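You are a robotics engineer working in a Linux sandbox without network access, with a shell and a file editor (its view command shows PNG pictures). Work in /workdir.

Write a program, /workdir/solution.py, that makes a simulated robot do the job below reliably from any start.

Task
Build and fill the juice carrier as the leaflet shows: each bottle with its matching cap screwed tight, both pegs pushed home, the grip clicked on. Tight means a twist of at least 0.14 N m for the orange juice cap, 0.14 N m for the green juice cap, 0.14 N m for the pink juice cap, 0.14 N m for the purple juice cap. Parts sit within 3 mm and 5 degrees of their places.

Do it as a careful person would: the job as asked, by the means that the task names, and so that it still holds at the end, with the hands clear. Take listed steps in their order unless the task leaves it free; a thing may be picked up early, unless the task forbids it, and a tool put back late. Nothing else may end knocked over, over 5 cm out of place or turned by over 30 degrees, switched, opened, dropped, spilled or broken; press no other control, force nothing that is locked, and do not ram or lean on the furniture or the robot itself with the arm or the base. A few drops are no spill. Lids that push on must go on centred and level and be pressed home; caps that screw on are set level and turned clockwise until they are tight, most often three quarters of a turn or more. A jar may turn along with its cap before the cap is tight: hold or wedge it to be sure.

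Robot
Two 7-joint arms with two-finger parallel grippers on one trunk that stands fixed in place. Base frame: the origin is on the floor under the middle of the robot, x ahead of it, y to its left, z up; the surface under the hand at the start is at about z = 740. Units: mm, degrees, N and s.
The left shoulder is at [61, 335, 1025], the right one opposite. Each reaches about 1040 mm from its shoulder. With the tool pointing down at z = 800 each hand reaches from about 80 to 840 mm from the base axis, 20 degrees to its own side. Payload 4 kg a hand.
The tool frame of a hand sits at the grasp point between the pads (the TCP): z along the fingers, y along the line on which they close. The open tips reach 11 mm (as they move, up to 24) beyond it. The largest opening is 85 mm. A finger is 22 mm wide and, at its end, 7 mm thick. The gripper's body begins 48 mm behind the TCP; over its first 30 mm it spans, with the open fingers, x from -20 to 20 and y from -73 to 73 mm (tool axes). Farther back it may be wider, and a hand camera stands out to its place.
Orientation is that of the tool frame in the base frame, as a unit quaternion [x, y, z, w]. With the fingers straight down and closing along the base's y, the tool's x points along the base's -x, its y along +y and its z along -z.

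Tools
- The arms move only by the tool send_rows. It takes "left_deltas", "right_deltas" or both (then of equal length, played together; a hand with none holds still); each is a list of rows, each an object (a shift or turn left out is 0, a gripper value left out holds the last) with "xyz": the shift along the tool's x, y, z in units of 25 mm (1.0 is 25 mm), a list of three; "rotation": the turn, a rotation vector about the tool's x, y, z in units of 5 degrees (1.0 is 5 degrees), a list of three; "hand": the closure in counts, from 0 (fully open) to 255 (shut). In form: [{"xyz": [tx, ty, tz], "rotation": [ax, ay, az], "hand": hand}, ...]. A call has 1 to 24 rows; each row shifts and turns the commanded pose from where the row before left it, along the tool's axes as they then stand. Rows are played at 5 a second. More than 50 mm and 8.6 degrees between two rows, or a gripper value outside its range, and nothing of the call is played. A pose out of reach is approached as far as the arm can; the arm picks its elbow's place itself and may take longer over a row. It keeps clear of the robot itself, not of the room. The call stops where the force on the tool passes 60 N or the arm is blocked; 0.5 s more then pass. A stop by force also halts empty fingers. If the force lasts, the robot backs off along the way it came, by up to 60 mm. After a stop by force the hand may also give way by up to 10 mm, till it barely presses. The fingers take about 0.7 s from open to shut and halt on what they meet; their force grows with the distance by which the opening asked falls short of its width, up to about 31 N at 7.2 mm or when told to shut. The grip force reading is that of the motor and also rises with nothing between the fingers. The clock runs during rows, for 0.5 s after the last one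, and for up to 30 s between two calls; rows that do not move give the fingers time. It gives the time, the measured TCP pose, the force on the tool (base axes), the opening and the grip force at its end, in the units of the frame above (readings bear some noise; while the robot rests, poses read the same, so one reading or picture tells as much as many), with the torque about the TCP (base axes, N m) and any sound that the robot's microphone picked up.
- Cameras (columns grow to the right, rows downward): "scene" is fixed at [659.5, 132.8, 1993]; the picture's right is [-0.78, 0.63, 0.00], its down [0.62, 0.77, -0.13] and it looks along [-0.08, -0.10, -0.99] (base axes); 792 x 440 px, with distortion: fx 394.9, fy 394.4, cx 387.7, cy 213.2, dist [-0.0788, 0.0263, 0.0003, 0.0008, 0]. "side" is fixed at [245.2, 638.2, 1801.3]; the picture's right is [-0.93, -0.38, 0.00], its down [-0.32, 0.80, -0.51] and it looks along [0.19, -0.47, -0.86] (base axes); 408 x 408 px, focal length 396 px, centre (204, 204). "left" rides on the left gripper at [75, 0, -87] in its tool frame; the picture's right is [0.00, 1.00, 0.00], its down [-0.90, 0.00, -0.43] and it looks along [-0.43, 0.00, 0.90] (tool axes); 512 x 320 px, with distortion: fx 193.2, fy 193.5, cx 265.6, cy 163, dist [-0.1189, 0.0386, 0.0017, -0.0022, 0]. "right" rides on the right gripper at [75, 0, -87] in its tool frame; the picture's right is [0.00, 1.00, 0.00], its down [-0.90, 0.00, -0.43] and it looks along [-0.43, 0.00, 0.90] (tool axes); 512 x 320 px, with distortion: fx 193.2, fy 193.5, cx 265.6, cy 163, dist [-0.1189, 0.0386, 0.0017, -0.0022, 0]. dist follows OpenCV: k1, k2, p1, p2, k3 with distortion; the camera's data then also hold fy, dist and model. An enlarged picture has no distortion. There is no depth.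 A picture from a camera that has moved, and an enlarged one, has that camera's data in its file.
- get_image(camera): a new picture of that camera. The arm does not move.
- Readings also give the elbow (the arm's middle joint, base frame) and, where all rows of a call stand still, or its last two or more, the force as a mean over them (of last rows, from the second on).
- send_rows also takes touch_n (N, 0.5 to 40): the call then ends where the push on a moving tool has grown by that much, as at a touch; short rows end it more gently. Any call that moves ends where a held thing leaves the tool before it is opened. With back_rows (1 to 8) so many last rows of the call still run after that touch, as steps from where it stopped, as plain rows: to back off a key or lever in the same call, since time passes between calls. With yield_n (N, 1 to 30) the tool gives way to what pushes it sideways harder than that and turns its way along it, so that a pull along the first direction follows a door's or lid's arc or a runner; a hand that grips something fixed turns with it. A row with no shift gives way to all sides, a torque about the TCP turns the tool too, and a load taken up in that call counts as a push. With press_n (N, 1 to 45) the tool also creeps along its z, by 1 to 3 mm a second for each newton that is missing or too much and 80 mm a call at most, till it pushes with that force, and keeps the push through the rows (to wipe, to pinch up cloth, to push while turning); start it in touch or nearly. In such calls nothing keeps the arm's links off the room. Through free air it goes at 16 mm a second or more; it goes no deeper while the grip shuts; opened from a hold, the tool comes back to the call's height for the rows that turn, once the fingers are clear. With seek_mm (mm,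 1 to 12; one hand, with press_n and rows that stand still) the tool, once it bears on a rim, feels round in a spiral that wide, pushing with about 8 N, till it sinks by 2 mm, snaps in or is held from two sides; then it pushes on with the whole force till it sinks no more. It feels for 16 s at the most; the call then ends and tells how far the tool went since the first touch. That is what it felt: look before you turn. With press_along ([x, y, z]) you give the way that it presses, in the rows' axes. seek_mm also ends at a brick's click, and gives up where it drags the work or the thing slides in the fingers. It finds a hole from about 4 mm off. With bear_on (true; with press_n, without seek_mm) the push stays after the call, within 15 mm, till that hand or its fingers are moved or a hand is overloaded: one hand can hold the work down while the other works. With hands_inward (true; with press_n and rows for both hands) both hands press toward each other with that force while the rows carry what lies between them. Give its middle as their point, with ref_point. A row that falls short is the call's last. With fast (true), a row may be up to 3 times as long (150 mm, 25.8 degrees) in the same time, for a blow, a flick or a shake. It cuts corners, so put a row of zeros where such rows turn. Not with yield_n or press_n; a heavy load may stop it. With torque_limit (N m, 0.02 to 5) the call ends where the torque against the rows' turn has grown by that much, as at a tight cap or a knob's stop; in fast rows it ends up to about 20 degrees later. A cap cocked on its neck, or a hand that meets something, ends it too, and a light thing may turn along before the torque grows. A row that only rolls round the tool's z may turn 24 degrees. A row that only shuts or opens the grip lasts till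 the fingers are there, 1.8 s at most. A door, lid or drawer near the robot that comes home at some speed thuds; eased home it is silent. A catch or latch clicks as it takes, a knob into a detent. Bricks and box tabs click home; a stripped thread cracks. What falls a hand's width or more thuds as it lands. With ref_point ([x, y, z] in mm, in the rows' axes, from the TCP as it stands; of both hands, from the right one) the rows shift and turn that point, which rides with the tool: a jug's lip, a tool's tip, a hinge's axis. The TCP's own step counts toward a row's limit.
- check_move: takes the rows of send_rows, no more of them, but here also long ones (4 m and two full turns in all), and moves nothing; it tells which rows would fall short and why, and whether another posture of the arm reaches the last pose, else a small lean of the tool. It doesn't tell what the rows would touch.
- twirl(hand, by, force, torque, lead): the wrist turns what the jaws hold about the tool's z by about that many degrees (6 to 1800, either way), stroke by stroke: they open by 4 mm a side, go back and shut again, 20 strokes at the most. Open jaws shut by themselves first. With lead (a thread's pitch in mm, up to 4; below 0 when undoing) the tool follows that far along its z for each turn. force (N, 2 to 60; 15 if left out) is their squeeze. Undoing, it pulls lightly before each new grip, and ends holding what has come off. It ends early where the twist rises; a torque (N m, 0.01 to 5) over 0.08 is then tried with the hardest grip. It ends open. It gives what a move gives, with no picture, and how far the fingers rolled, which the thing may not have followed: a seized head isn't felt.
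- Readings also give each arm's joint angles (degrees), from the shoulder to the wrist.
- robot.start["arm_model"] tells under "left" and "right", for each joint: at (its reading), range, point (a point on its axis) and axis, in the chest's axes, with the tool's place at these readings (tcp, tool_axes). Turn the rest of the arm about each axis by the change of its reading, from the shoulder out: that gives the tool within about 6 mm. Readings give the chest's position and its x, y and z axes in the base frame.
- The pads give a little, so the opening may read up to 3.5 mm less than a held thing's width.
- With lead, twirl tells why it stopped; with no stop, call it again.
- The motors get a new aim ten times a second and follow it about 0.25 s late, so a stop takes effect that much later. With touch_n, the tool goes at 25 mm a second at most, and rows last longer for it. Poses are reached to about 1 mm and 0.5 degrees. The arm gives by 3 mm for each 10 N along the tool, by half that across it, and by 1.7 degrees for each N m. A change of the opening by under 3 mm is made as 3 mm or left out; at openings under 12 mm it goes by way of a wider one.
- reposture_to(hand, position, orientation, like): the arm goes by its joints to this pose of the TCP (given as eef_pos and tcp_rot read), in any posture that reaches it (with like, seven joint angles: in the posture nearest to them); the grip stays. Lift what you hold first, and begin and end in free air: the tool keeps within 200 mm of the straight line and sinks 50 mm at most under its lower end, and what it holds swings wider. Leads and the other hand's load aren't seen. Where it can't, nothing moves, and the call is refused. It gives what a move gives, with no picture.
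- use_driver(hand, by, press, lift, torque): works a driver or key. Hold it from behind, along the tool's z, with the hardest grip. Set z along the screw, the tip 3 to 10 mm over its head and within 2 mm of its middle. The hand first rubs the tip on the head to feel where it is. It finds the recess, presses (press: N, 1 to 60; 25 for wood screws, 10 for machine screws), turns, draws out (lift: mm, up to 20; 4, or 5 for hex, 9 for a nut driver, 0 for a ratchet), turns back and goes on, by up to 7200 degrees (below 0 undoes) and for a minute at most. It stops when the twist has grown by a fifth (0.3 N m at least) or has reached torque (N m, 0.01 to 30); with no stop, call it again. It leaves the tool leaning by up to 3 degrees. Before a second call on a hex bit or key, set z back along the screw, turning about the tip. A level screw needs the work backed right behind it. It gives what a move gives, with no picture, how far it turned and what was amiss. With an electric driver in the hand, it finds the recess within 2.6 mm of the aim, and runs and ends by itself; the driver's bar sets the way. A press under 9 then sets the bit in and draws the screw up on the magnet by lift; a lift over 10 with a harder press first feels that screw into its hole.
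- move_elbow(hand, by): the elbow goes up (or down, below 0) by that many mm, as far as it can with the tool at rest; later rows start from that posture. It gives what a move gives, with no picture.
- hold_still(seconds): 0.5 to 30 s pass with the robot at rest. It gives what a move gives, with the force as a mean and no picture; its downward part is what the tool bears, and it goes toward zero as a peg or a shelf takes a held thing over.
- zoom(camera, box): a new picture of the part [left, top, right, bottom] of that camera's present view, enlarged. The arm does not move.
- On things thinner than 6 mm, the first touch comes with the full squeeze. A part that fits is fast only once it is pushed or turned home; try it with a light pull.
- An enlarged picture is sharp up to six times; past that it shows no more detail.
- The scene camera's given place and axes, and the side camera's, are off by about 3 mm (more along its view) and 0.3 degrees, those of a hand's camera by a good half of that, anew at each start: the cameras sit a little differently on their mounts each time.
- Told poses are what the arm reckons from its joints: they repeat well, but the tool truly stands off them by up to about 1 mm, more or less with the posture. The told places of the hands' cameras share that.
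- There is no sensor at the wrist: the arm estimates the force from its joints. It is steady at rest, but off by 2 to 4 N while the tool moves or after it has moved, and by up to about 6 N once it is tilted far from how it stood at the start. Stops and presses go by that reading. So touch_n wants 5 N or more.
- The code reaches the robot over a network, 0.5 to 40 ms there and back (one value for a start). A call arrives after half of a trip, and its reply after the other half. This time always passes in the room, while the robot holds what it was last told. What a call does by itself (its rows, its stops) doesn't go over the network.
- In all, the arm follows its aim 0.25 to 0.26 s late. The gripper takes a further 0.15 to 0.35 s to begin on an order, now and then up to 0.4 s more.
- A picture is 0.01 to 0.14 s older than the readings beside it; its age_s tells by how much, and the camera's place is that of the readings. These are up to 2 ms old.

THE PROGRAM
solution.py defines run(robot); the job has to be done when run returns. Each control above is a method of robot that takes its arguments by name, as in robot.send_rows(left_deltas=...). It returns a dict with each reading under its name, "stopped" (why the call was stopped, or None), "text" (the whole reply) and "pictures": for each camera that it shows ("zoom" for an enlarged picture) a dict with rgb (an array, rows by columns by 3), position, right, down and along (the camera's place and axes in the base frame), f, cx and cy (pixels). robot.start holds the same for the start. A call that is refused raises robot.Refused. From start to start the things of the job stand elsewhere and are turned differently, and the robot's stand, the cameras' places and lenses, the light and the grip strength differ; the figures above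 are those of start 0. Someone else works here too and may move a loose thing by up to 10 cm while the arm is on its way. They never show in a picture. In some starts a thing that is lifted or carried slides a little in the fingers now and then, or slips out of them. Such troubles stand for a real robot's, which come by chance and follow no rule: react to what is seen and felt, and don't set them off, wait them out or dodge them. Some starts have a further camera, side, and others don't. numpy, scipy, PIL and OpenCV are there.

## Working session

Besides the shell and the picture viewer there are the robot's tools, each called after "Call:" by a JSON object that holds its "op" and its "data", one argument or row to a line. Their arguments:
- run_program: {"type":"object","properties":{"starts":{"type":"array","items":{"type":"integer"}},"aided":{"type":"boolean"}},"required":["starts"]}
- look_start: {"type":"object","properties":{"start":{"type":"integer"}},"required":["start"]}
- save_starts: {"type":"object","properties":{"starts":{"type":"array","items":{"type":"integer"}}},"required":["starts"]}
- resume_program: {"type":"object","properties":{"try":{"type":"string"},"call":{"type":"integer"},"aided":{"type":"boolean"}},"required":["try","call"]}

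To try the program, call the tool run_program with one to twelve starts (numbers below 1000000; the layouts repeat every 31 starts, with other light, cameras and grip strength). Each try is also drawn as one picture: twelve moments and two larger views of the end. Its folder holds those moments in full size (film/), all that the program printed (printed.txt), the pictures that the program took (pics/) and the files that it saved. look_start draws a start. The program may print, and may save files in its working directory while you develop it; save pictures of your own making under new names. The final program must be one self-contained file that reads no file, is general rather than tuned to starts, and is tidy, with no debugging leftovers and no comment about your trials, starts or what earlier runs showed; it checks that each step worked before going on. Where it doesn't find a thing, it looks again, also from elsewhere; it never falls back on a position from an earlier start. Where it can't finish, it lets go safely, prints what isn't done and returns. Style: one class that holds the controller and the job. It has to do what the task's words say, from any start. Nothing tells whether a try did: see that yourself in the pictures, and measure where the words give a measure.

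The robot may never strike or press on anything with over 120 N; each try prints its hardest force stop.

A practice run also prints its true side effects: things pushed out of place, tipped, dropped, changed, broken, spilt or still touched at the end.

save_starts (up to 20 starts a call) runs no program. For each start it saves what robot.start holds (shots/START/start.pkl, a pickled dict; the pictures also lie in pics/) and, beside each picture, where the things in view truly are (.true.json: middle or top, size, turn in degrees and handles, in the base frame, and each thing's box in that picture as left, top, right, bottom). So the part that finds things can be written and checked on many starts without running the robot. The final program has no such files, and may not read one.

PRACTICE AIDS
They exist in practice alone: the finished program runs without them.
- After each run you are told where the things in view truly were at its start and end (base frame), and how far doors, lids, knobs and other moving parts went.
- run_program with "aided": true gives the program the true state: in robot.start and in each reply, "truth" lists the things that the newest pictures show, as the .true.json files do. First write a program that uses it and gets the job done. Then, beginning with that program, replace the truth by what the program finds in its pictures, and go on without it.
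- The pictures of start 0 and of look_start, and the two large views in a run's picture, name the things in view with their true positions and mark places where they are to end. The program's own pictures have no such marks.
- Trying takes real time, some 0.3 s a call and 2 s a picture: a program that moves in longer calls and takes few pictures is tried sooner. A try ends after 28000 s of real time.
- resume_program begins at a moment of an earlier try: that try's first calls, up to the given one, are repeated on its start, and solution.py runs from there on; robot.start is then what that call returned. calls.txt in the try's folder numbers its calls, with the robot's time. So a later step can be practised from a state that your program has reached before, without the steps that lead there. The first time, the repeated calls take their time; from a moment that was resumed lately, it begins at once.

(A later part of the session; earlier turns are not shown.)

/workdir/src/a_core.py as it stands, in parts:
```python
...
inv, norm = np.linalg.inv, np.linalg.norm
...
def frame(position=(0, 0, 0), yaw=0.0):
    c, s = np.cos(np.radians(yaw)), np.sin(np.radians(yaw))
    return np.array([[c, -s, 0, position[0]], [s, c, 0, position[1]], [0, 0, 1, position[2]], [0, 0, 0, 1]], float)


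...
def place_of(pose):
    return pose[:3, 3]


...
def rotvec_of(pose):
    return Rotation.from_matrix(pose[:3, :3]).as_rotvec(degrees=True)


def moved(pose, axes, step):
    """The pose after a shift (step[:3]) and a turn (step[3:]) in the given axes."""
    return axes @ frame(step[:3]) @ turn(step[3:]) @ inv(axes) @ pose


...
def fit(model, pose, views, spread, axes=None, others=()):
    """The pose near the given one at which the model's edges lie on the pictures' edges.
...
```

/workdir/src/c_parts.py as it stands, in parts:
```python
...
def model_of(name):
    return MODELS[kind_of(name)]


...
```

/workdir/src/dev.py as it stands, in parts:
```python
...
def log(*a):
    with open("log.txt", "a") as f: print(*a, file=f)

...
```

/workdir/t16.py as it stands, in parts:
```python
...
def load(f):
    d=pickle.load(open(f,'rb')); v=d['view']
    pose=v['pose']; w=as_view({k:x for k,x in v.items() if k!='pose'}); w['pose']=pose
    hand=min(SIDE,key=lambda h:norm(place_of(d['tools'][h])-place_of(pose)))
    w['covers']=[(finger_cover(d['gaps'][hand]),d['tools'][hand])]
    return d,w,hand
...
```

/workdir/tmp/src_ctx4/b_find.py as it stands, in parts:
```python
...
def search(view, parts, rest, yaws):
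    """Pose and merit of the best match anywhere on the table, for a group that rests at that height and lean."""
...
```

View /workdir/tmp/a.png

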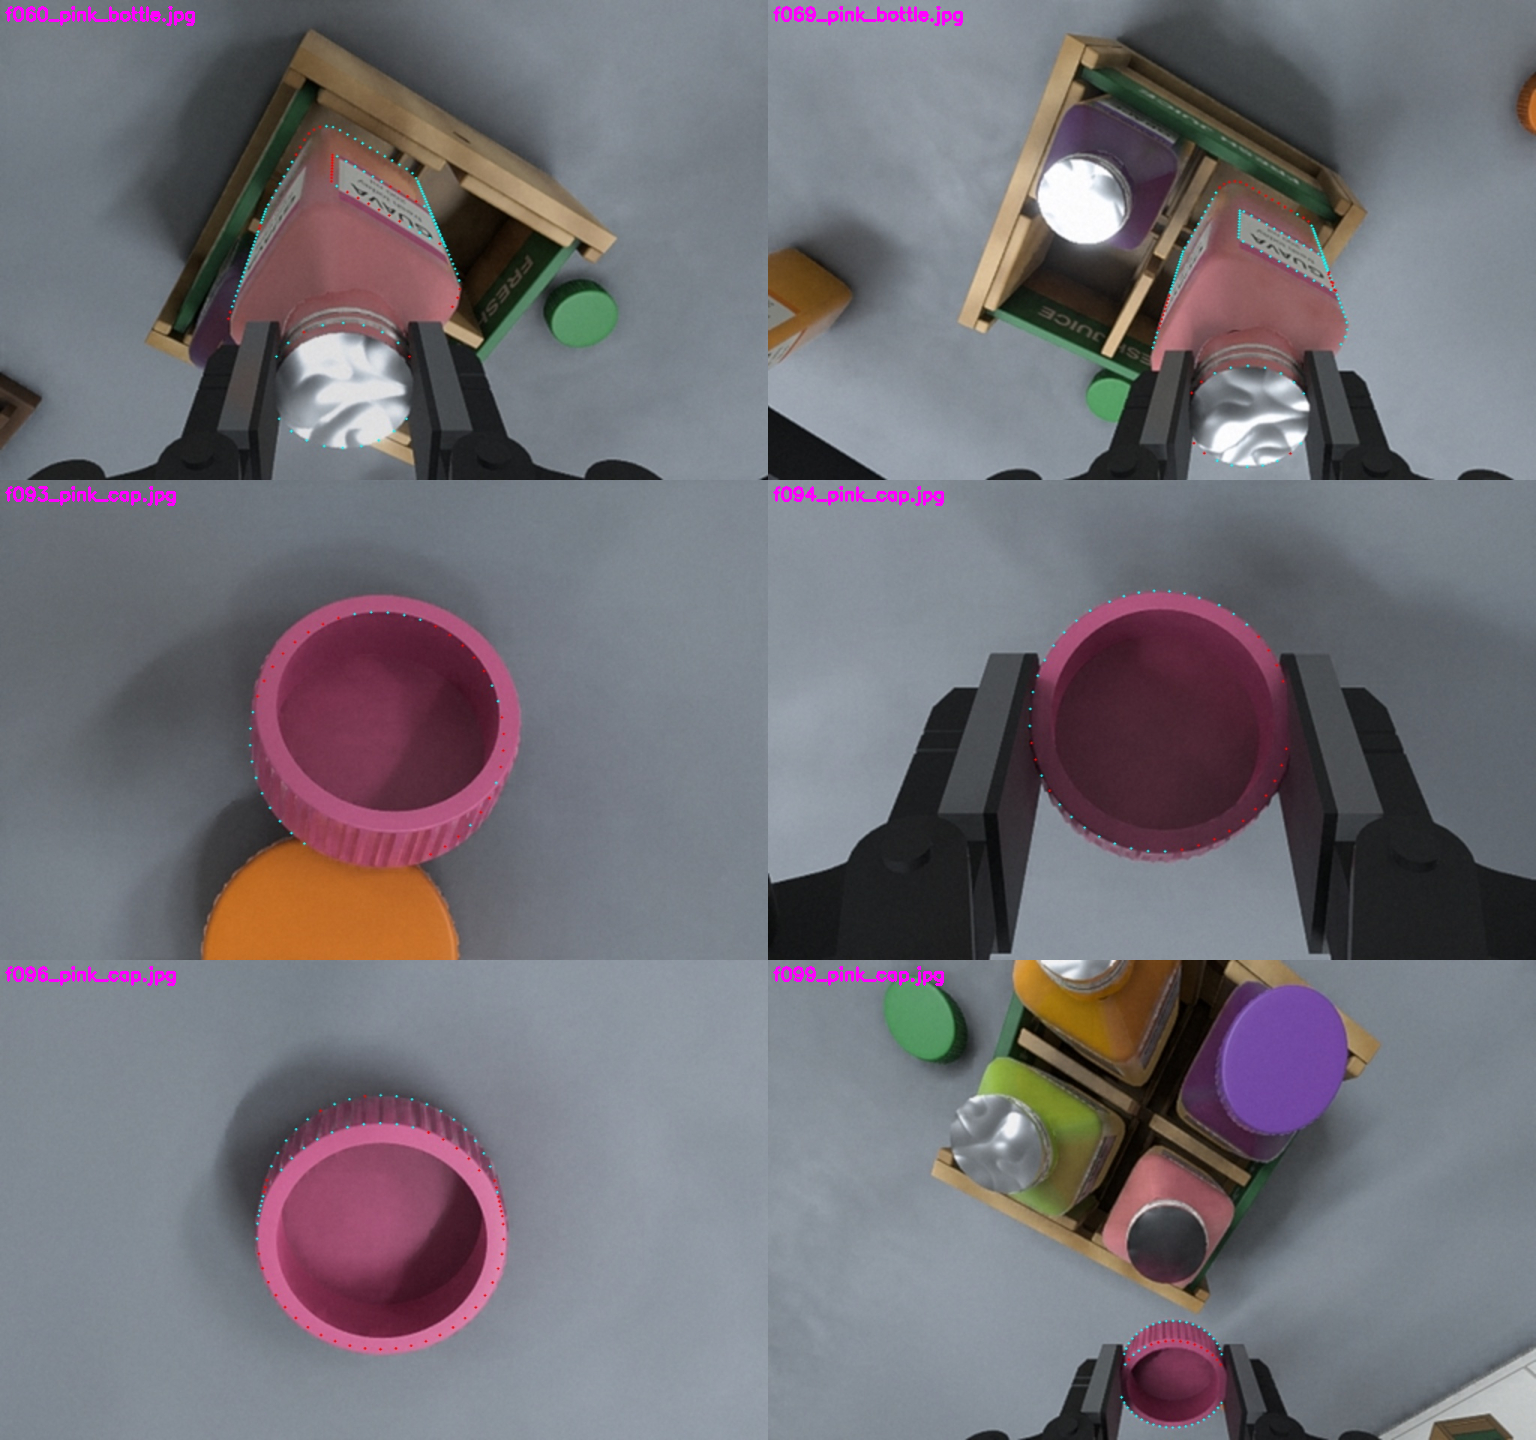

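```bash
cd /workdir
cat > t18.py <<'E'
import sys,re
from t16 import *
def cases(runs):
    for run in runs:
        last=None
        for l in open(f'runs/{run}/log.txt'):
            if 'shut' in l: last=None
            if 'check_load' in l and last is None:
                last=1
                yield run,l.split()[0]
def est(d,v,hand,prior,spread=(3,0.4,4,0.4,2.5,0.4)):
    tool=d['tools'][hand]; others=[(model_of(n),p) for n,p in d['things'].items()]
    return fit(model_of(d['name']),prior,[v],spread,tool@frame(16*Z),others)
if __name__=='__main__':
    rng=np.random.default_rng(1); runs=sys.argv[2:]
    for run,k in cases(runs):
        d,v,hand=load(f'runs/{run}/{k}.pkl')
        if not re.search(sys.argv[1],d['name']): continue
        ax=d['tools'][hand]@frame(16*Z); out=[]
        def rel(p):
            e=inv(ax)@p@inv(d['old'])@ax; return np.r_[place_of(e)[[0,2]],rotvec_of(e)[1]]
        r0=est(d,v,hand,d['old']); e0=rel(r0['pose']); bad=0; worst=0
        for t in range(6):
            pr=moved(r0['pose'],ax,(rng.uniform(-4,4),0,rng.uniform(-6,0),0,rng.uniform(-3,3),0))
            r=est(d,v,hand,pr); e=rel(r['pose'])-e0
            if norm(e[:2])>1.5 or abs(e[2])>2: out.append(f"{e.round(1)}{r['support']:.2f}")
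        print(run[2:],k,d['name'],f"f{v['f']:.0f}",e0.round(1),f"{r0['support']:.2f}/{r0['count']}",*out)
E
(python3 t18.py 'slat|divider|handle|peg|grip' 033_start0 033_start5 033_start6 031_start1 > tmp/d1.txt & python3 t18.py 'bottle|cap' 033_start0 033_start5 031_start1 031_start2 033_start3 > tmp/d2.txt; wait); cat tmp/d1.txt tmp/d2.txt | cut -c1-170
```

```text
3_start0 f023 plain slat 1 f291 [ 1.  -0.7  1. ] 0.85/99 [ 0.7 -1.9  1.2]0.87 [ 0.7 -1.9  1.3]0.87 [ 0.2 -3.9 -1.6]0.89
3_start0 f029 plain slat 2 f295 [-0.3  0.8  0.2] 0.90/111 [-0.4 -1.5  1.6]0.87 [-0.6 -1.9  2.1]0.91
3_start0 f035 green slat 1 f279 [0.5 0.3 0.4] 0.95/100 [ 0.7 -1.7  1.2]0.96
3_start0 f041 green slat 2 f284 [ 0.5  2.2 -0.6] 0.98/99
3_start0 f048 divider f268 [ 0.4  0.8 -0.1] 0.99/96 [-1.6 -1.1  2.6]0.88
3_start0 f103 handle f193 [-0.  -0.1 -0.1] 0.68/236
3_start0 f109 peg 1 f514 [-0.4  0.7 -0.9] 0.79/39 [ 2.  -3.6  1.4]0.57 [ 1.8 -3.2  1.3]0.59
3_start0 f113 peg 2 f615 [-0.1  1.  -0.5] 0.91/57
3_start0 f117 peg 2 f518 [ 0.3 -0.6 -0.5] 0.77/39 [ 2.5 -2.  -1.2]0.71 [ 1.4 -2.2  0.5]0.61 [ 2.5 -4.6  1.9]0.57 [ 2.5 -4.6  2. ]0.62
3_start0 f128 grip f325 [-0.   1.  -2.3] 0.93/95 [-1.2 -0.1  2. ]0.86
3_start5 f020 plain slat 1 f291 [-0.5 -0.6  1. ] 0.95/85 [ 0.6 -2.   1.4]0.95
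3_start5 f026 plain slat 2 f297 [-0.9  0.4 -0.1] 0.89/92
3_start5 f032 green slat 1 f281 [-0.2 -0.1  0.1] 0.95/88 [-0.5 -1.5  1.8]0.93 [-2.6 -2.3 -1.9]0.93
3_start5 f038 green slat 2 f289 [ 0.3  1.5 -0.6] 0.82/94 [-2.5 -1.4 -2.2]0.83
3_start5 f045 divider f269 [-0.7  0.6 -0.4] 0.98/96 [ 0.7 -4.7 -2.7]0.97 [ 1.6 -1.7 -3. ]0.99 [ 0.9 -4.8 -2.9]0.97
3_start5 f107 handle f193 [-0.4 -0.1  0.1] 0.68/236
3_start5 f112 peg 1 f666 [ 0.4 -0.4 -0. ] 0.83/64 [-1.1  0.3  2.4]0.83 [-0.9  0.2  2.1]0.83
3_start5 f116 peg 1 f540 [ 0.2 -2.   0.6] 0.71/35 [ 1.4 -2.4  0.7]0.60 [ 1.1 -1.8  0.2]0.69 [ 1.2 -2.   0.4]0.66 [-1.6  3.3 -1.5]0.66
3_start5 f123 peg 2 f513 [ 0.3 -0.1  1.4] 0.73/37 [ 0.7 -1.4  1.5]0.73 [ 1.6 -2.7  0. ]0.57
3_start5 f134 grip f327 [-0.1  0.6 -0.3] 0.85/95
3_start6 f020 plain slat 1 f296 [-0.8  0.6  0.4] 0.90/99 [ 1.  -2.1  1.3]0.84 [ 0.9 -2.   1.3]0.83
3_start6 f026 plain slat 2 f294 [-1.7  0.6 -0.1] 0.91/100 [ 0.5 -1.7  1.3]0.85 [ 4.2 -2.1 -0.9]0.81
3_start6 f032 green slat 1 f288 [-1.7  2.1 -0.4] 0.82/98
3_start6 f038 green slat 2 f280 [-1.2  0.5  0.8] 0.77/92 [-1.5 -1.1  2.1]0.89 [ 2.6 -0.3 -1.6]0.77
1_start1 f020 plain slat 1 f299 [0.3 1.1 0.6] 0.95/94
1_start1 f026 plain slat 2 f292 [-0.3  0.4  0.8] 1.00/94 [ 0.6 -1.9  1.2]0.94 [ 0.7 -2.   1.3]0.95
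1_start1 f032 green slat 1 f284 [-0.2  2.   0.1] 0.97/90
1_start1 f038 green slat 2 f282 [0.5 1.2 1.1] 0.97/98
1_start1 f045 divider f263 [ 0.4  0.8 -0.5] 0.97/96 [ 0.7 -3.9 -2.6]0.97
1_start1 f103 handle f193 [-0.4  0.1 -0. ] 0.73/218
1_start1 f108 peg 1 f577 [-1.   0.5 -0.2] 0.82/57
1_start1 f114 peg 1 f524 [-0.  -0.7  0.7] 0.82/39 [ 0.7 -1.4  0.5]0.72 [ 1.1 -2.   0.7]0.69
1_start1 f119 peg 2 f705 [-0.  -1.4  0.2] 0.29/93 [ 0.7 -1.5  2.1]0.31 [1.5 0.4 1.9]0.28 [ 1.  -1.9  2.7]0.38
1_start1 f123 peg 2 f517 [-1.5  1.7 -0.5] 0.82/39 [ 2.2 -4.4  1.8]0.77 [ 0.8 -2.3  3.5]0.84 [ 0.8 -2.1  3.3]0.86 [ 0.5 -1.6  3. ]0.70
3_start0 f004 orange bottle f396 [-1.3  4.7  0.2] 0.81/144
3_start0 f054 purple bottle f337 [-0.5 -0.4  0.4] 0.67/145 [ 1.3 -2.1 -1.1]0.64 [ 1.2 -2.  -1.1]0.64
3_start0 f060 pink bottle f396 [-0.5 -0.2  1.9] 0.72/106
3_start0 f066 orange bottle f298 [-1.2  1.5  0.5] 0.88/144
3_start0 f072 green bottle f395 [ 2.2 -1.3 -0.5] 0.80/71 [-2.   0.7  0.7]0.80
3_start0 f079 purple cap f249 [-0.3 -0.3 -1.2] 0.91/66
3_start0 f085 pink cap f247 [-0.4  0.2 -1.6] 0.91/68
3_start0 f091 orange cap f299 [ 0.3 -1.  -0.2] 0.79/66
3_start0 f097 green cap f248 [-1.1  1.2 -1.4] 0.94/66 [ 0.2 -1.   3.2]0.77
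3_start5 f051 purple bottle f340 [-0.3  0.6  0.5] 0.59/147 [ 1.5 -2.  -0.9]0.66
3_start5 f057 pink bottle f449 [-2.6  3.   0.4] 0.75/142
3_start5 f067 orange bottle f299 [-0.7  0.2  1. ] 0.71/91 [ 1.  -1.9 -0.2]0.67 [ 1.1 -2.2 -0.2]0.66
3_start5 f073 green bottle f370 [-2.4  2.6  0.5] 0.64/80
3_start5 f080 purple cap f249 [-0.5  1.5 -1.3] 0.94/67
3_start5 f086 pink cap f250 [-0.3  5.3 -0.9] 0.96/69
3_start5 f095 orange cap f302 [ 0.5  0.8 -0.3] 0.93/67
3_start5 f101 green cap f250 [-0.6  1.8 -1.4] 0.87/67
1_start1 f051 purple bottle f300 [ 0.6 -0.3  0.1] 0.90/68
1_start1 f057 pink bottle f249 [-0.5  1.3  1.3] 0.80/147
1_start1 f063 orange bottle f359 [ 2.  -1.2 -0.2] 0.78/89 [ 1.  -1.7 -0.3]0.71
1_start1 f069 green bottle f446 [-1.5  2.4  0.4] 0.72/144
1_start1 f076 purple cap f248 [ 0.3 -2.  -0.3] 0.86/66
1_start1 f082 pink cap f247 [ 0.6 -1.5  0.3] 0.88/66 [-0.2  0.5 -2. ]0.73
1_start1 f088 orange cap f354 [-0.1 -1.4  1.2] 0.65/66 [ 0.7 -1.   2.4]0.68 [ 1.3 -0.7 -3.5]0.86 [ 1.3 -0.9 -2. ]0.85 [ 1.3 -1.4  0.6]0.64
1_start1 f092 green cap f584 [ 0.6 -1.4 -1.1] 0.90/69
1_start1 f097 green cap f343 [ 0.1 -0.8  0.4] 0.62/64 [-0.3  0.8 -2.2]0.83 [-0.2  0.8 -2.5]0.85 [ 0.2 -0.8  2.2]0.81
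1_start2 f051 purple bottle f288 [ 0.1 -0.5  0.2] 0.73/147 [ 0.7 -1.4 -0.3]0.77 [ 1.3 -2.6 -0.6]0.77 [ 2.  -3.9 -1. ]0.78 [ 1.2 -2.4 -0.6]0.77
1_start2 f057 pink bottle f284 [ 1.2 -2.3 -0.4] 0.89/146 [ 0.8 -1.5 -0.4]0.87 [ 0.7 -1.4 -0.3]0.86
1_start2 f063 orange bottle f521 [-2.8  2.3  0.7] 0.60/87
1_start2 f069 green bottle f299 [-1.   1.7  0.2] 0.90/144
1_start2 f076 purple cap f248 [-0.3  0.4 -1.3] 0.93/58
1_start2 f082 pink cap f245 [-0.4  0.8 -0.2] 0.93/59
1_start2 f088 orange cap f248 [-0.1 -0.7 -1.2] 0.83/66
1_start2 f097 green cap f246 [-0.6  0.6 -1.4] 0.94/66
3_start3 f004 orange bottle f396 [ 1.5 -1.3 -0.6] 0.73/148 [ 0.8 -1.4 -0.3]0.74 [ 0.9 -1.6 -0.3]0.74 [ 1.1 -2.  -0.4]0.73
3_start3 f054 purple bottle f333 [ 0.1 -0.2 -0.1] 0.64/146
3_start3 f060 pink bottle f402 [ 3.2 -0.6 -1.7] 0.76/148
3_start3 f069 pink bottle f345 [ 0.2 -0.6  0.4] 0.75/147 [ 1.5 -2.9 -0.7]0.81
3_start3 f075 orange bottle f287 [ 0.9 -3.3 -0.2] 0.73/146 [ 0.7 -2.  -0.1]0.76 [ 1.8 -0.2 -1. ]0.71 [ 1.  -2.6 -0.2]0.76 [ 0.8 -2.  -0.2]0.77 [ 1.8 -0.1 -1. ]0.70
3_start3 f081 green bottle f526 [-1.8  2.7  0.9] 0.64/80 [ 1.9 -1.8 -0.6]0.67
3_start3 f088 purple cap f351 [-0.3  0.4 -0.7] 0.90/61
3_start3 f094 pink cap f583 [ 2.9 -2.1  0.6] 0.42/48 [-0.6  0.   3. ]0.35 [ 1.8 -1.8 -3.1]0.52 [ 1.8 -1.8 -3.7]0.54
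3_start3 f099 pink cap f247 [-0.2 -0.  -0.6] 0.76/58 [-0.2  0.6 -2.5]0.93 [-0.3  0.7 -2.2]0.92 [-0.   0.4 -2.4]0.93
3_start3 f111 pink cap f248 [-0.3 -0.1 -0.6] 0.72/57 [ 0.5 -0.9  2.1]0.82 [-0.   0.3 -2.1]0.95
3_start3 f126 pink cap f248 [-0.2  0.  -1. ] 0.81/57 [ 0.6 -1.2  2.7]0.77 [ 0.4 -0.9  2.1]0.75 [ 0.   0.3 -2.2]0.93 [ 0.4 -0.9  2.4]0.77
3_start3 f138 pink cap f248 [-0.1  0.2 -1. ] 0.85/55 [ 0.4 -0.9  2.6]0.78
```

```bash
cd /workdir; ls; wc -l src/*.py; cat build.sh
```

```text
build.sh
dry.py
dv.py
ed.py
explib.py
geo.py
lg.sh
mos.py
pics
runs
sheet.py
shots
solution.py
src
start0
t1.py
t10.py
t11.py
t12.py
t13.py
t14.py
t15.py
t16.py
t17.py
t18.py
t2.py
t3.py
t4.py
t5.py
t6.py
t7.py
t8.py
t9.py
tmp
vis.py
  318 src/a_core.py
  119 src/b_find.py
  145 src/c_parts.py
  419 src/d_arm.py
  140 src/dev.py
  517 src/e_job.py
    4 src/x.py
 1662 total
#!/bin/bash
# build.sh [tail files]: joins the sources into solution.py
cd /workdir/src && cat a_core.py $(ls b_*.py 2>/dev/null) c_parts.py d_arm.py e_job.py "$@" > ../solution.py && cd .. && python3 -c "
import time; t=time.time(); import solution; print('ok', round(time.time()-t,1))"
```

```bash
cd /workdir; cat src/a_core.py
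```

```text
"""Builds and fills the juice carrier.

Lengths are in mm, angles in degrees, forces in N. A pose is a 4x4 matrix in the robot's base frame.
"""
import itertools

import cv2
import numpy as np
from scipy.optimize import least_squares
from scipy.spatial import ConvexHull, cKDTree
from scipy.spatial.transform import Rotation

X, Y, Z = np.eye(3)
inv, norm = np.linalg.inv, np.linalg.norm


# ------------------------------------------------------------------ poses

def frame(position=(0, 0, 0), yaw=0.0):
    c, s = np.cos(np.radians(yaw)), np.sin(np.radians(yaw))
    return np.array([[c, -s, 0, position[0]], [s, c, 0, position[1]], [0, 0, 1, position[2]], [0, 0, 0, 1]], float)


def turn(rotvec):
    pose = np.eye(4)
    pose[:3, :3] = cv2.Rodrigues(np.radians(np.asarray(rotvec, float)))[0]
    return pose


def apply(pose, points):
    return np.asarray(points, float) @ pose[:3, :3].T + pose[:3, 3]


def place_of(pose):
    return pose[:3, 3]


def yaw_of(pose):
    return np.degrees(np.arctan2(pose[1, 0] - pose[0, 1], pose[0, 0] + pose[1, 1]))


def rotvec_of(pose):
    return Rotation.from_matrix(pose[:3, :3]).as_rotvec(degrees=True)


def moved(pose, axes, step):
    """The pose after a shift (step[:3]) and a turn (step[3:]) in the given axes."""
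    return axes @ frame(step[:3]) @ turn(step[3:]) @ inv(axes) @ pose


def unit(v):
    return v / np.maximum(norm(v, axis=-1, keepdims=True), 1e-9)


def wrap(angle, period=360):
    return (angle + period / 2) % period - period / 2


# ------------------------------------------------------------------ shapes

def box(x, y, z):
    return np.array(list(itertools.product(x, y, z)), float)


def plate(outline, thickness):
    return np.array([(x, y, z) for x, z in outline for y in (-thickness / 2, thickness / 2)], float)


def ring(radius, z, half=0.0, n=24):
    """A circle, or with half > 0 a square with corners of that radius."""
    angle = (np.arange(n) + 0.5) * 2 * np.pi / n
    c, s = np.cos(angle), np.sin(angle)
    r = radius / np.cos(np.pi / n / 1.5)
    return np.c_[r * c + half * np.sign(c), r * s + half * np.sign(s), np.full(n, z)]


def mirrored(*pieces, axis=0):
    return [piece * (1 - 2 * np.eye(3)[axis] * flip) for piece in pieces for flip in (0, 1)]


def edge_rows(a, b, n1, n2, spacing):
    """Points along an edge, each with the edge's direction and the normals of its two faces."""
    n = max(1, int(norm(b - a) / spacing))
    return [[a + (b - a) * (t + 0.5) / n, unit(b - a), n1, n2] for t in range(n)]


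def hull_edges(hull, spacing):
    rows = []
    for i, neighbours in enumerate(hull.neighbors):
        for j in neighbours[neighbours > i]:
            n1, n2 = hull.equations[i, :3], hull.equations[j, :3]
            if n1 @ n2 < 0.9999:
                rows += edge_rows(*hull.points[np.intersect1d(hull.simplices[i], hull.simplices[j])], n1, n2, spacing)
    return np.array(rows)


def hull_skin(hull, spacing):
    """Points all over the surface, about that far apart."""
    points = []
    for a, b, c in hull.points[hull.simplices]:
        n = int(1.5 * max(norm(b - a), norm(c - a)) / spacing) + 1
        u, v = np.triu_indices(n + 1)
        points.append(a + np.outer(u, b - a) / n + np.outer(n - v, c - a) / n)
    points = np.vstack(points)
    return points[np.unique(np.floor(points / spacing), axis=0, return_index=True)[1]]


def shape(*pieces, labels=(), spacing=3.0, bevel=0.5, bare=()):
    """A body made of convex pieces, each given by its corner points, with labels given by their four corners.

    The pieces whose numbers are in bare do not have the body's colour.
    """
    hulls = [ConvexHull(piece) for piece in pieces]
    planes = [np.unique(hull.equations.round(5), axis=0) for hull in hulls]
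    edges = []
    for k, hull in enumerate(hulls):
        rows = hull_edges(hull, spacing)
        for other in planes[:k] + planes[k + 1:]:
            rows = rows[(rows[:, 0] @ other[:, :3].T + other[:, 3]).max(1) > 0.4]
        edges.append(rows)
    for label in labels:
        normal = unit(np.cross(label[1] - label[0], label[2] - label[1]))
        edges += [edge_rows(label[k - 1], label[k], normal, normal, spacing) for k in range(4)]
    corners = np.vstack(pieces)
    return {"pieces": pieces, "planes": planes, "edges": np.vstack(edges), "bevel": bevel, "corners": corners,
            "bare": bare,
            "skin": np.vstack([hull_skin(hull, 2 * spacing) for hull in hulls]),
            "bounds": np.array([corners.min(0), corners.max(0)])}


def gripper_boxes(gap):
    """The gripper with its camera and wrist, as boxes (lowest and highest corner) in the tool frame."""
    h = gap / 2
    tip = np.sqrt(57.15 ** 2 - (h - 5.5) ** 2) - 33
    knuckle = 64 + 0.22 * h
    finger = [[(-11, h, tip - 7), (11, h + 7.5, tip)], [(-11, h, tip - 40), (11, h + 14, tip - 7)],
              [(-18, h, -60), (18, h + 14, tip - 38)]]
    depths, widths = np.linspace(tip - 41, -62, 6), np.linspace(min(h + 28, knuckle), knuckle, 6)
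    finger += [[(-14, h, depths[k + 1]), (14, widths[k + 1], depths[k])] for k in range(5)]
    other = [[(a[0], -b[1], a[2]), (b[0], -a[1], b[2])] for a, b in finger]
    body = [[(-14, -knuckle, -80), (14, knuckle, -62)], [(-20, -43, -100), (20, 43, -48)],
            [(-54, -14, -122), (0, 14, -80)], [(0, -14, -130), (102, 14, -78)],
            [(-38, -22, -150), (38, 22, -92)], [(-22, -38, -150), (22, 38, -92)],
            [(0, -45, -172), (80, 45, -140)], [(-44, -44, -355), (44, 44, -140)]]
    return np.array(finger + other + body, float)


def box_distance(points, bounds):
    """Smallest distance from the points to the boxes; below zero where a point is inside."""
    if not len(points):
        return np.inf
    beyond = np.abs(points[:, None] - bounds.mean(1)) - (bounds[:, 1] - bounds[:, 0]) / 2
    return (norm(np.maximum(beyond, 0), axis=2) + np.minimum(beyond.max(2), 0)).min()


# ------------------------------------------------------------------ pictures

def as_view(picture, correction=np.eye(4)):
    """A picture with its camera's pose, its tones on a logarithmic scale, and its colours against its grey parts."""
    pose = frame(picture["position"])
    pose[:3, :3] = Rotation.from_matrix(np.c_[picture["right"], picture["down"], picture["along"]]).as_matrix()
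    r, g, b = np.log(cv2.GaussianBlur(picture["rgb"].astype(np.float32), (0, 0), 1.0) + 25).transpose(2, 0, 1)
    tones = np.dstack([0.25 * (r + g + b), r - b, 1.2 * g - 0.6 * (r + b)])
    some = tones[::4, ::4].reshape(-1, 3)
    chroma = norm(some[:, 1:], axis=1)
    light, u, v = (tones - np.median(some[chroma <= max(0.25, chroma.min())], axis=0)).transpose(2, 0, 1)
    return {**picture, "pose": correction @ pose, "tones": tones, "covers": [], "paints": {},
            "colours": (np.degrees(np.arctan2(v, u)), np.hypot(u, v), light), "vacant": np.ones_like(light)}


def project(view, points):
    p = apply(inv(view["pose"]), points)
    depth = np.maximum(p[..., 2], 1.0)
    x, y = p[..., 0] / depth, p[..., 1] / depth
    if "dist" in view:
        k1, k2, p1, p2, _ = view["dist"]
        r2 = x * x + y * y
        k = 1 + k1 * r2 + k2 * r2 * r2
        x, y = x * k + 2 * p1 * x * y + p2 * (r2 + 2 * x * x), y * k + p1 * (r2 + 2 * y * y) + 2 * p2 * x * y
    return np.stack([view["cx"] + view["f"] * x, view["cy"] + view.get("fy", view["f"]) * y], -1) - 0.5


def point_under(view, uv, height):
    """The point at that height which the pixel shows."""
    flat = (np.array(uv, float) + 0.5 - (view["cx"], view["cy"])) / (view["f"], view.get("fy", view["f"]))
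    flat = cv2.undistortPoints(flat[None, None], np.eye(3), np.array(view.get("dist", np.zeros(5)), float))[0, 0]
    eye, ray = place_of(view["pose"]), view["pose"][:3, :3] @ (*flat, 1)
    return eye + ray * (height - eye[2]) / min(ray[2], -0.1)


def sample(image, uv):
    uv = uv.astype(np.float32)
    return cv2.remap(image, uv[..., 0], uv[..., 1], cv2.INTER_LINEAR, borderMode=cv2.BORDER_REPLICATE)


def hidden(points, eye, model, pose):
    """Which of the points the body hides from the eye."""
    back = inv(pose)
    start = apply(back, points)
    way = apply(back, eye) - start
    result = np.zeros(len(points), bool)
    for planes in model["planes"]:
        offset, rate = start @ planes[:, :3].T + planes[:, 3], way @ planes[:, :3].T
        t = -offset / np.where(np.abs(rate) < 1e-9, 1e-9, rate)
        enter = np.where(rate <= -1e-9, t, 0).max(1).clip(0)
        leave = np.where(rate > -1e-9, t, 1).min(1).clip(None, 1)
        result |= enter < leave
    return result


def visible_edges(view, model, pose, others):
    """Points and directions of the outline and the sharp edges that the picture should show."""
    eye = place_of(view["pose"])
    point = apply(pose, model["edges"][:, 0])
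    along, n1, n2 = (model["edges"][:, 1:] @ pose[:3, :3].T).transpose(1, 0, 2)
    sight = unit(eye - point)
    f1, f2, bend = (n1 * sight).sum(1), (n2 * sight).sum(1), (n1 * n2).sum(1)
    outline = f1 * f2 <= 0
    keep = outline | ((f1 > 0.12) & (f2 > 0.12) & ((bend < 0.5) | (bend > 0.9999)))
    keep &= np.abs((along * sight).sum(1)) < 0.98
    outward = unit(n1 + n2)
    across = unit(np.cross(along, sight))
    across *= np.sign((across * outward).sum(1))[:, None]
    point = point + model["bevel"] * (np.where(outline[:, None], across, outward) - (n1 + n2) / (1 + bend)[:, None])
    point, along, outward = point[keep], along[keep], outward[keep]
    uv = project(view, point)
    height, width = view["rgb"].shape[:2]
    keep = (uv > 3).all(1) & (uv < (width - 4, height - 4)).all(1) & ((point - eye) @ view["pose"][:3, 2] > 20)
    for body, place in [(model, pose), *others, *view["covers"]]:
        keep[keep] = ~hidden(point[keep] + (0.5 * model["bevel"] + 0.3) * outward[keep], eye, body, place)
    return point[keep], along[keep]


def edge_profiles(view, point, along, reach):
    """Strength of the picture's edges on a line across each model edge, in half pixels."""
    uv = project(view, point)
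    tangent = unit(project(view, point + 0.1 * along) - uv)
    normal = tangent[:, ::-1] * (1, -1)
    line = uv[:, None] + np.arange(-reach - 1, reach + 1.1, 0.5)[None, :, None] * normal[:, None]
    tones = sum(sample(view["tones"], line + s * tangent[:, None]) for s in (-2, 0, 2)) / 3
    return uv, normal, norm(tones[:, 4:] - tones[:, :-4], axis=2) / 2


def nearest_peaks(strength, expected, window):
    """Offset (pixels) and worth (0 to 1) of the best edge near the expected offset on each line."""
    middle = strength.shape[1] // 2
    left, centre, right = strength[:, :-2], strength[:, 1:-1], strength[:, 2:]
    offset = (np.arange(1, strength.shape[1] - 1) - middle) / 2
    offset = offset + 0.25 * (left - right) / np.minimum(left - 2 * centre + right, -1e-9)
    worth = np.where((centre >= left) & (centre > right), centre / (centre + 0.03), 0)
    best = (worth * np.exp(-0.5 * ((offset - expected[:, None]) / window).clip(-9, 9) ** 2)).argmax(1)
    rows = np.arange(len(best))
    return np.where(worth[rows, best] > 0, offset[rows, best], middle), worth[rows, best]


def best_step(flow, strength, state, scatter, rng):
    """Random search, coarse to fine, for the step that puts most model edges on picture edges."""
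    pick = rng.permutation(len(flow))[:300]
    flow, worth = flow[pick], (strength / (strength + 0.03))[pick].astype(np.float32)
    middle = worth.shape[1] // 2
    steps = np.vstack([np.zeros(6), 1.2 * scatter * rng.standard_normal((3000, 6))])
    size = scatter * norm(flow, axis=1).mean()
    for shrink in (0.35, 0.17, 0.08, 0.04, 0.02):
        blur = max(0.7, 0.8 * shrink * size)
        table = cv2.GaussianBlur(cv2.dilate(worth, np.ones((1, 2 * int(blur) + 1))), (0, 1), 1.5 * blur)
        table -= table.mean(1, keepdims=True)
        table[:, [0, -1]] = 0
        index = np.rint(middle + 2 * steps @ flow.T).astype(int).clip(0, 2 * middle)
        score = table[np.arange(len(flow)), index].mean(1) - 0.002 * ((steps + state) ** 2).sum(1)
        elite = steps[np.argsort(-score)[:30]]
        steps = np.vstack([elite, np.repeat(elite, 25, 0) + shrink * scatter * rng.standard_normal((750, 6))])
    return elite[0]


def fit(model, pose, views, spread, axes=None, others=()):
    """The pose near the given one at which the model's edges lie on the pictures' edges.

    spread is the expected error, as shifts and turns in the given axes (the body's own if left out).
    The result's support is the share of the edges that were found.
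    """
    axes = pose if axes is None else axes
    spread = np.asarray(spread, float)
    rng = np.random.default_rng(0)
    state = np.zeros(6)
    for scatter in (1.0, 0.3, 0.0, 0.0):
        now = moved(pose, axes, state * spread)
        nudges = [moved(pose, axes, (state + 0.01 * e) * spread) @ inv(now) for e in np.eye(6)]
        parts = []
        for view in views:
            point, along = visible_edges(view, model, now, others)
            if len(point):
                uv = project(view, point)
                flow = np.stack([project(view, apply(nudge, point)) - uv for nudge in nudges], 2) / 0.01
                parts.append((view, point, along, flow))
        if sum(len(part[1]) for part in parts) < 12:
            return {"pose": pose, "support": 0.0, "count": 0, "matches": []}
        reach = int(min(70, 6 + 2.5 * scatter * max(norm(part[3], axis=(1, 2)).mean() for part in parts)))
        probes = [edge_profiles(view, point, along, reach) for view, point, along, _ in parts]
        flow = np.vstack([np.einsum("nk,nkj->nj", probe[1], part[3]) for probe, part in zip(probes, parts)])
        strength = np.vstack([probe[2] for probe in probes])
        step = best_step(flow, strength, state, scatter, rng) if scatter else np.zeros(6)
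        for window in (2.0, 1.5, 1.0, 1.0, 1.0):
            found, worth = nearest_peaks(strength, flow @ step, window)
            weight = 0.5 * worth ** 2 / (1 + ((found - flow @ step) / (0.7 * window)) ** 2) ** 2
            step = np.linalg.solve(flow.T @ (flow * weight[:, None]) + np.eye(6), flow.T @ (weight * found) - state)
        state = state + step
    hit = (np.abs(found - flow @ step) < 1.0) & (worth > 0.25)
    cuts = np.cumsum([len(part[1]) for part in parts])[:-1]
    matches = [(part[0], apply(inv(now), part[1]), probe[0] + f[:, None] * probe[1], probe[1], w)
               for part, probe, f, w in zip(parts, probes, np.split(found, cuts), np.split(weight, cuts))]
    return {"pose": moved(pose, axes, state * spread), "support": hit.mean(), "count": len(hit), "matches": matches}



def fit_twice(model, pose, view, near, far, axes=None, others=()):
    """The fit with the near spread, unless the one with the far spread is clearly better."""
    near, far = [fit(model, pose, [view], spread, axes, others) for spread in (near, far)]
    return far if far["support"] > near["support"] + 0.12 else near
```

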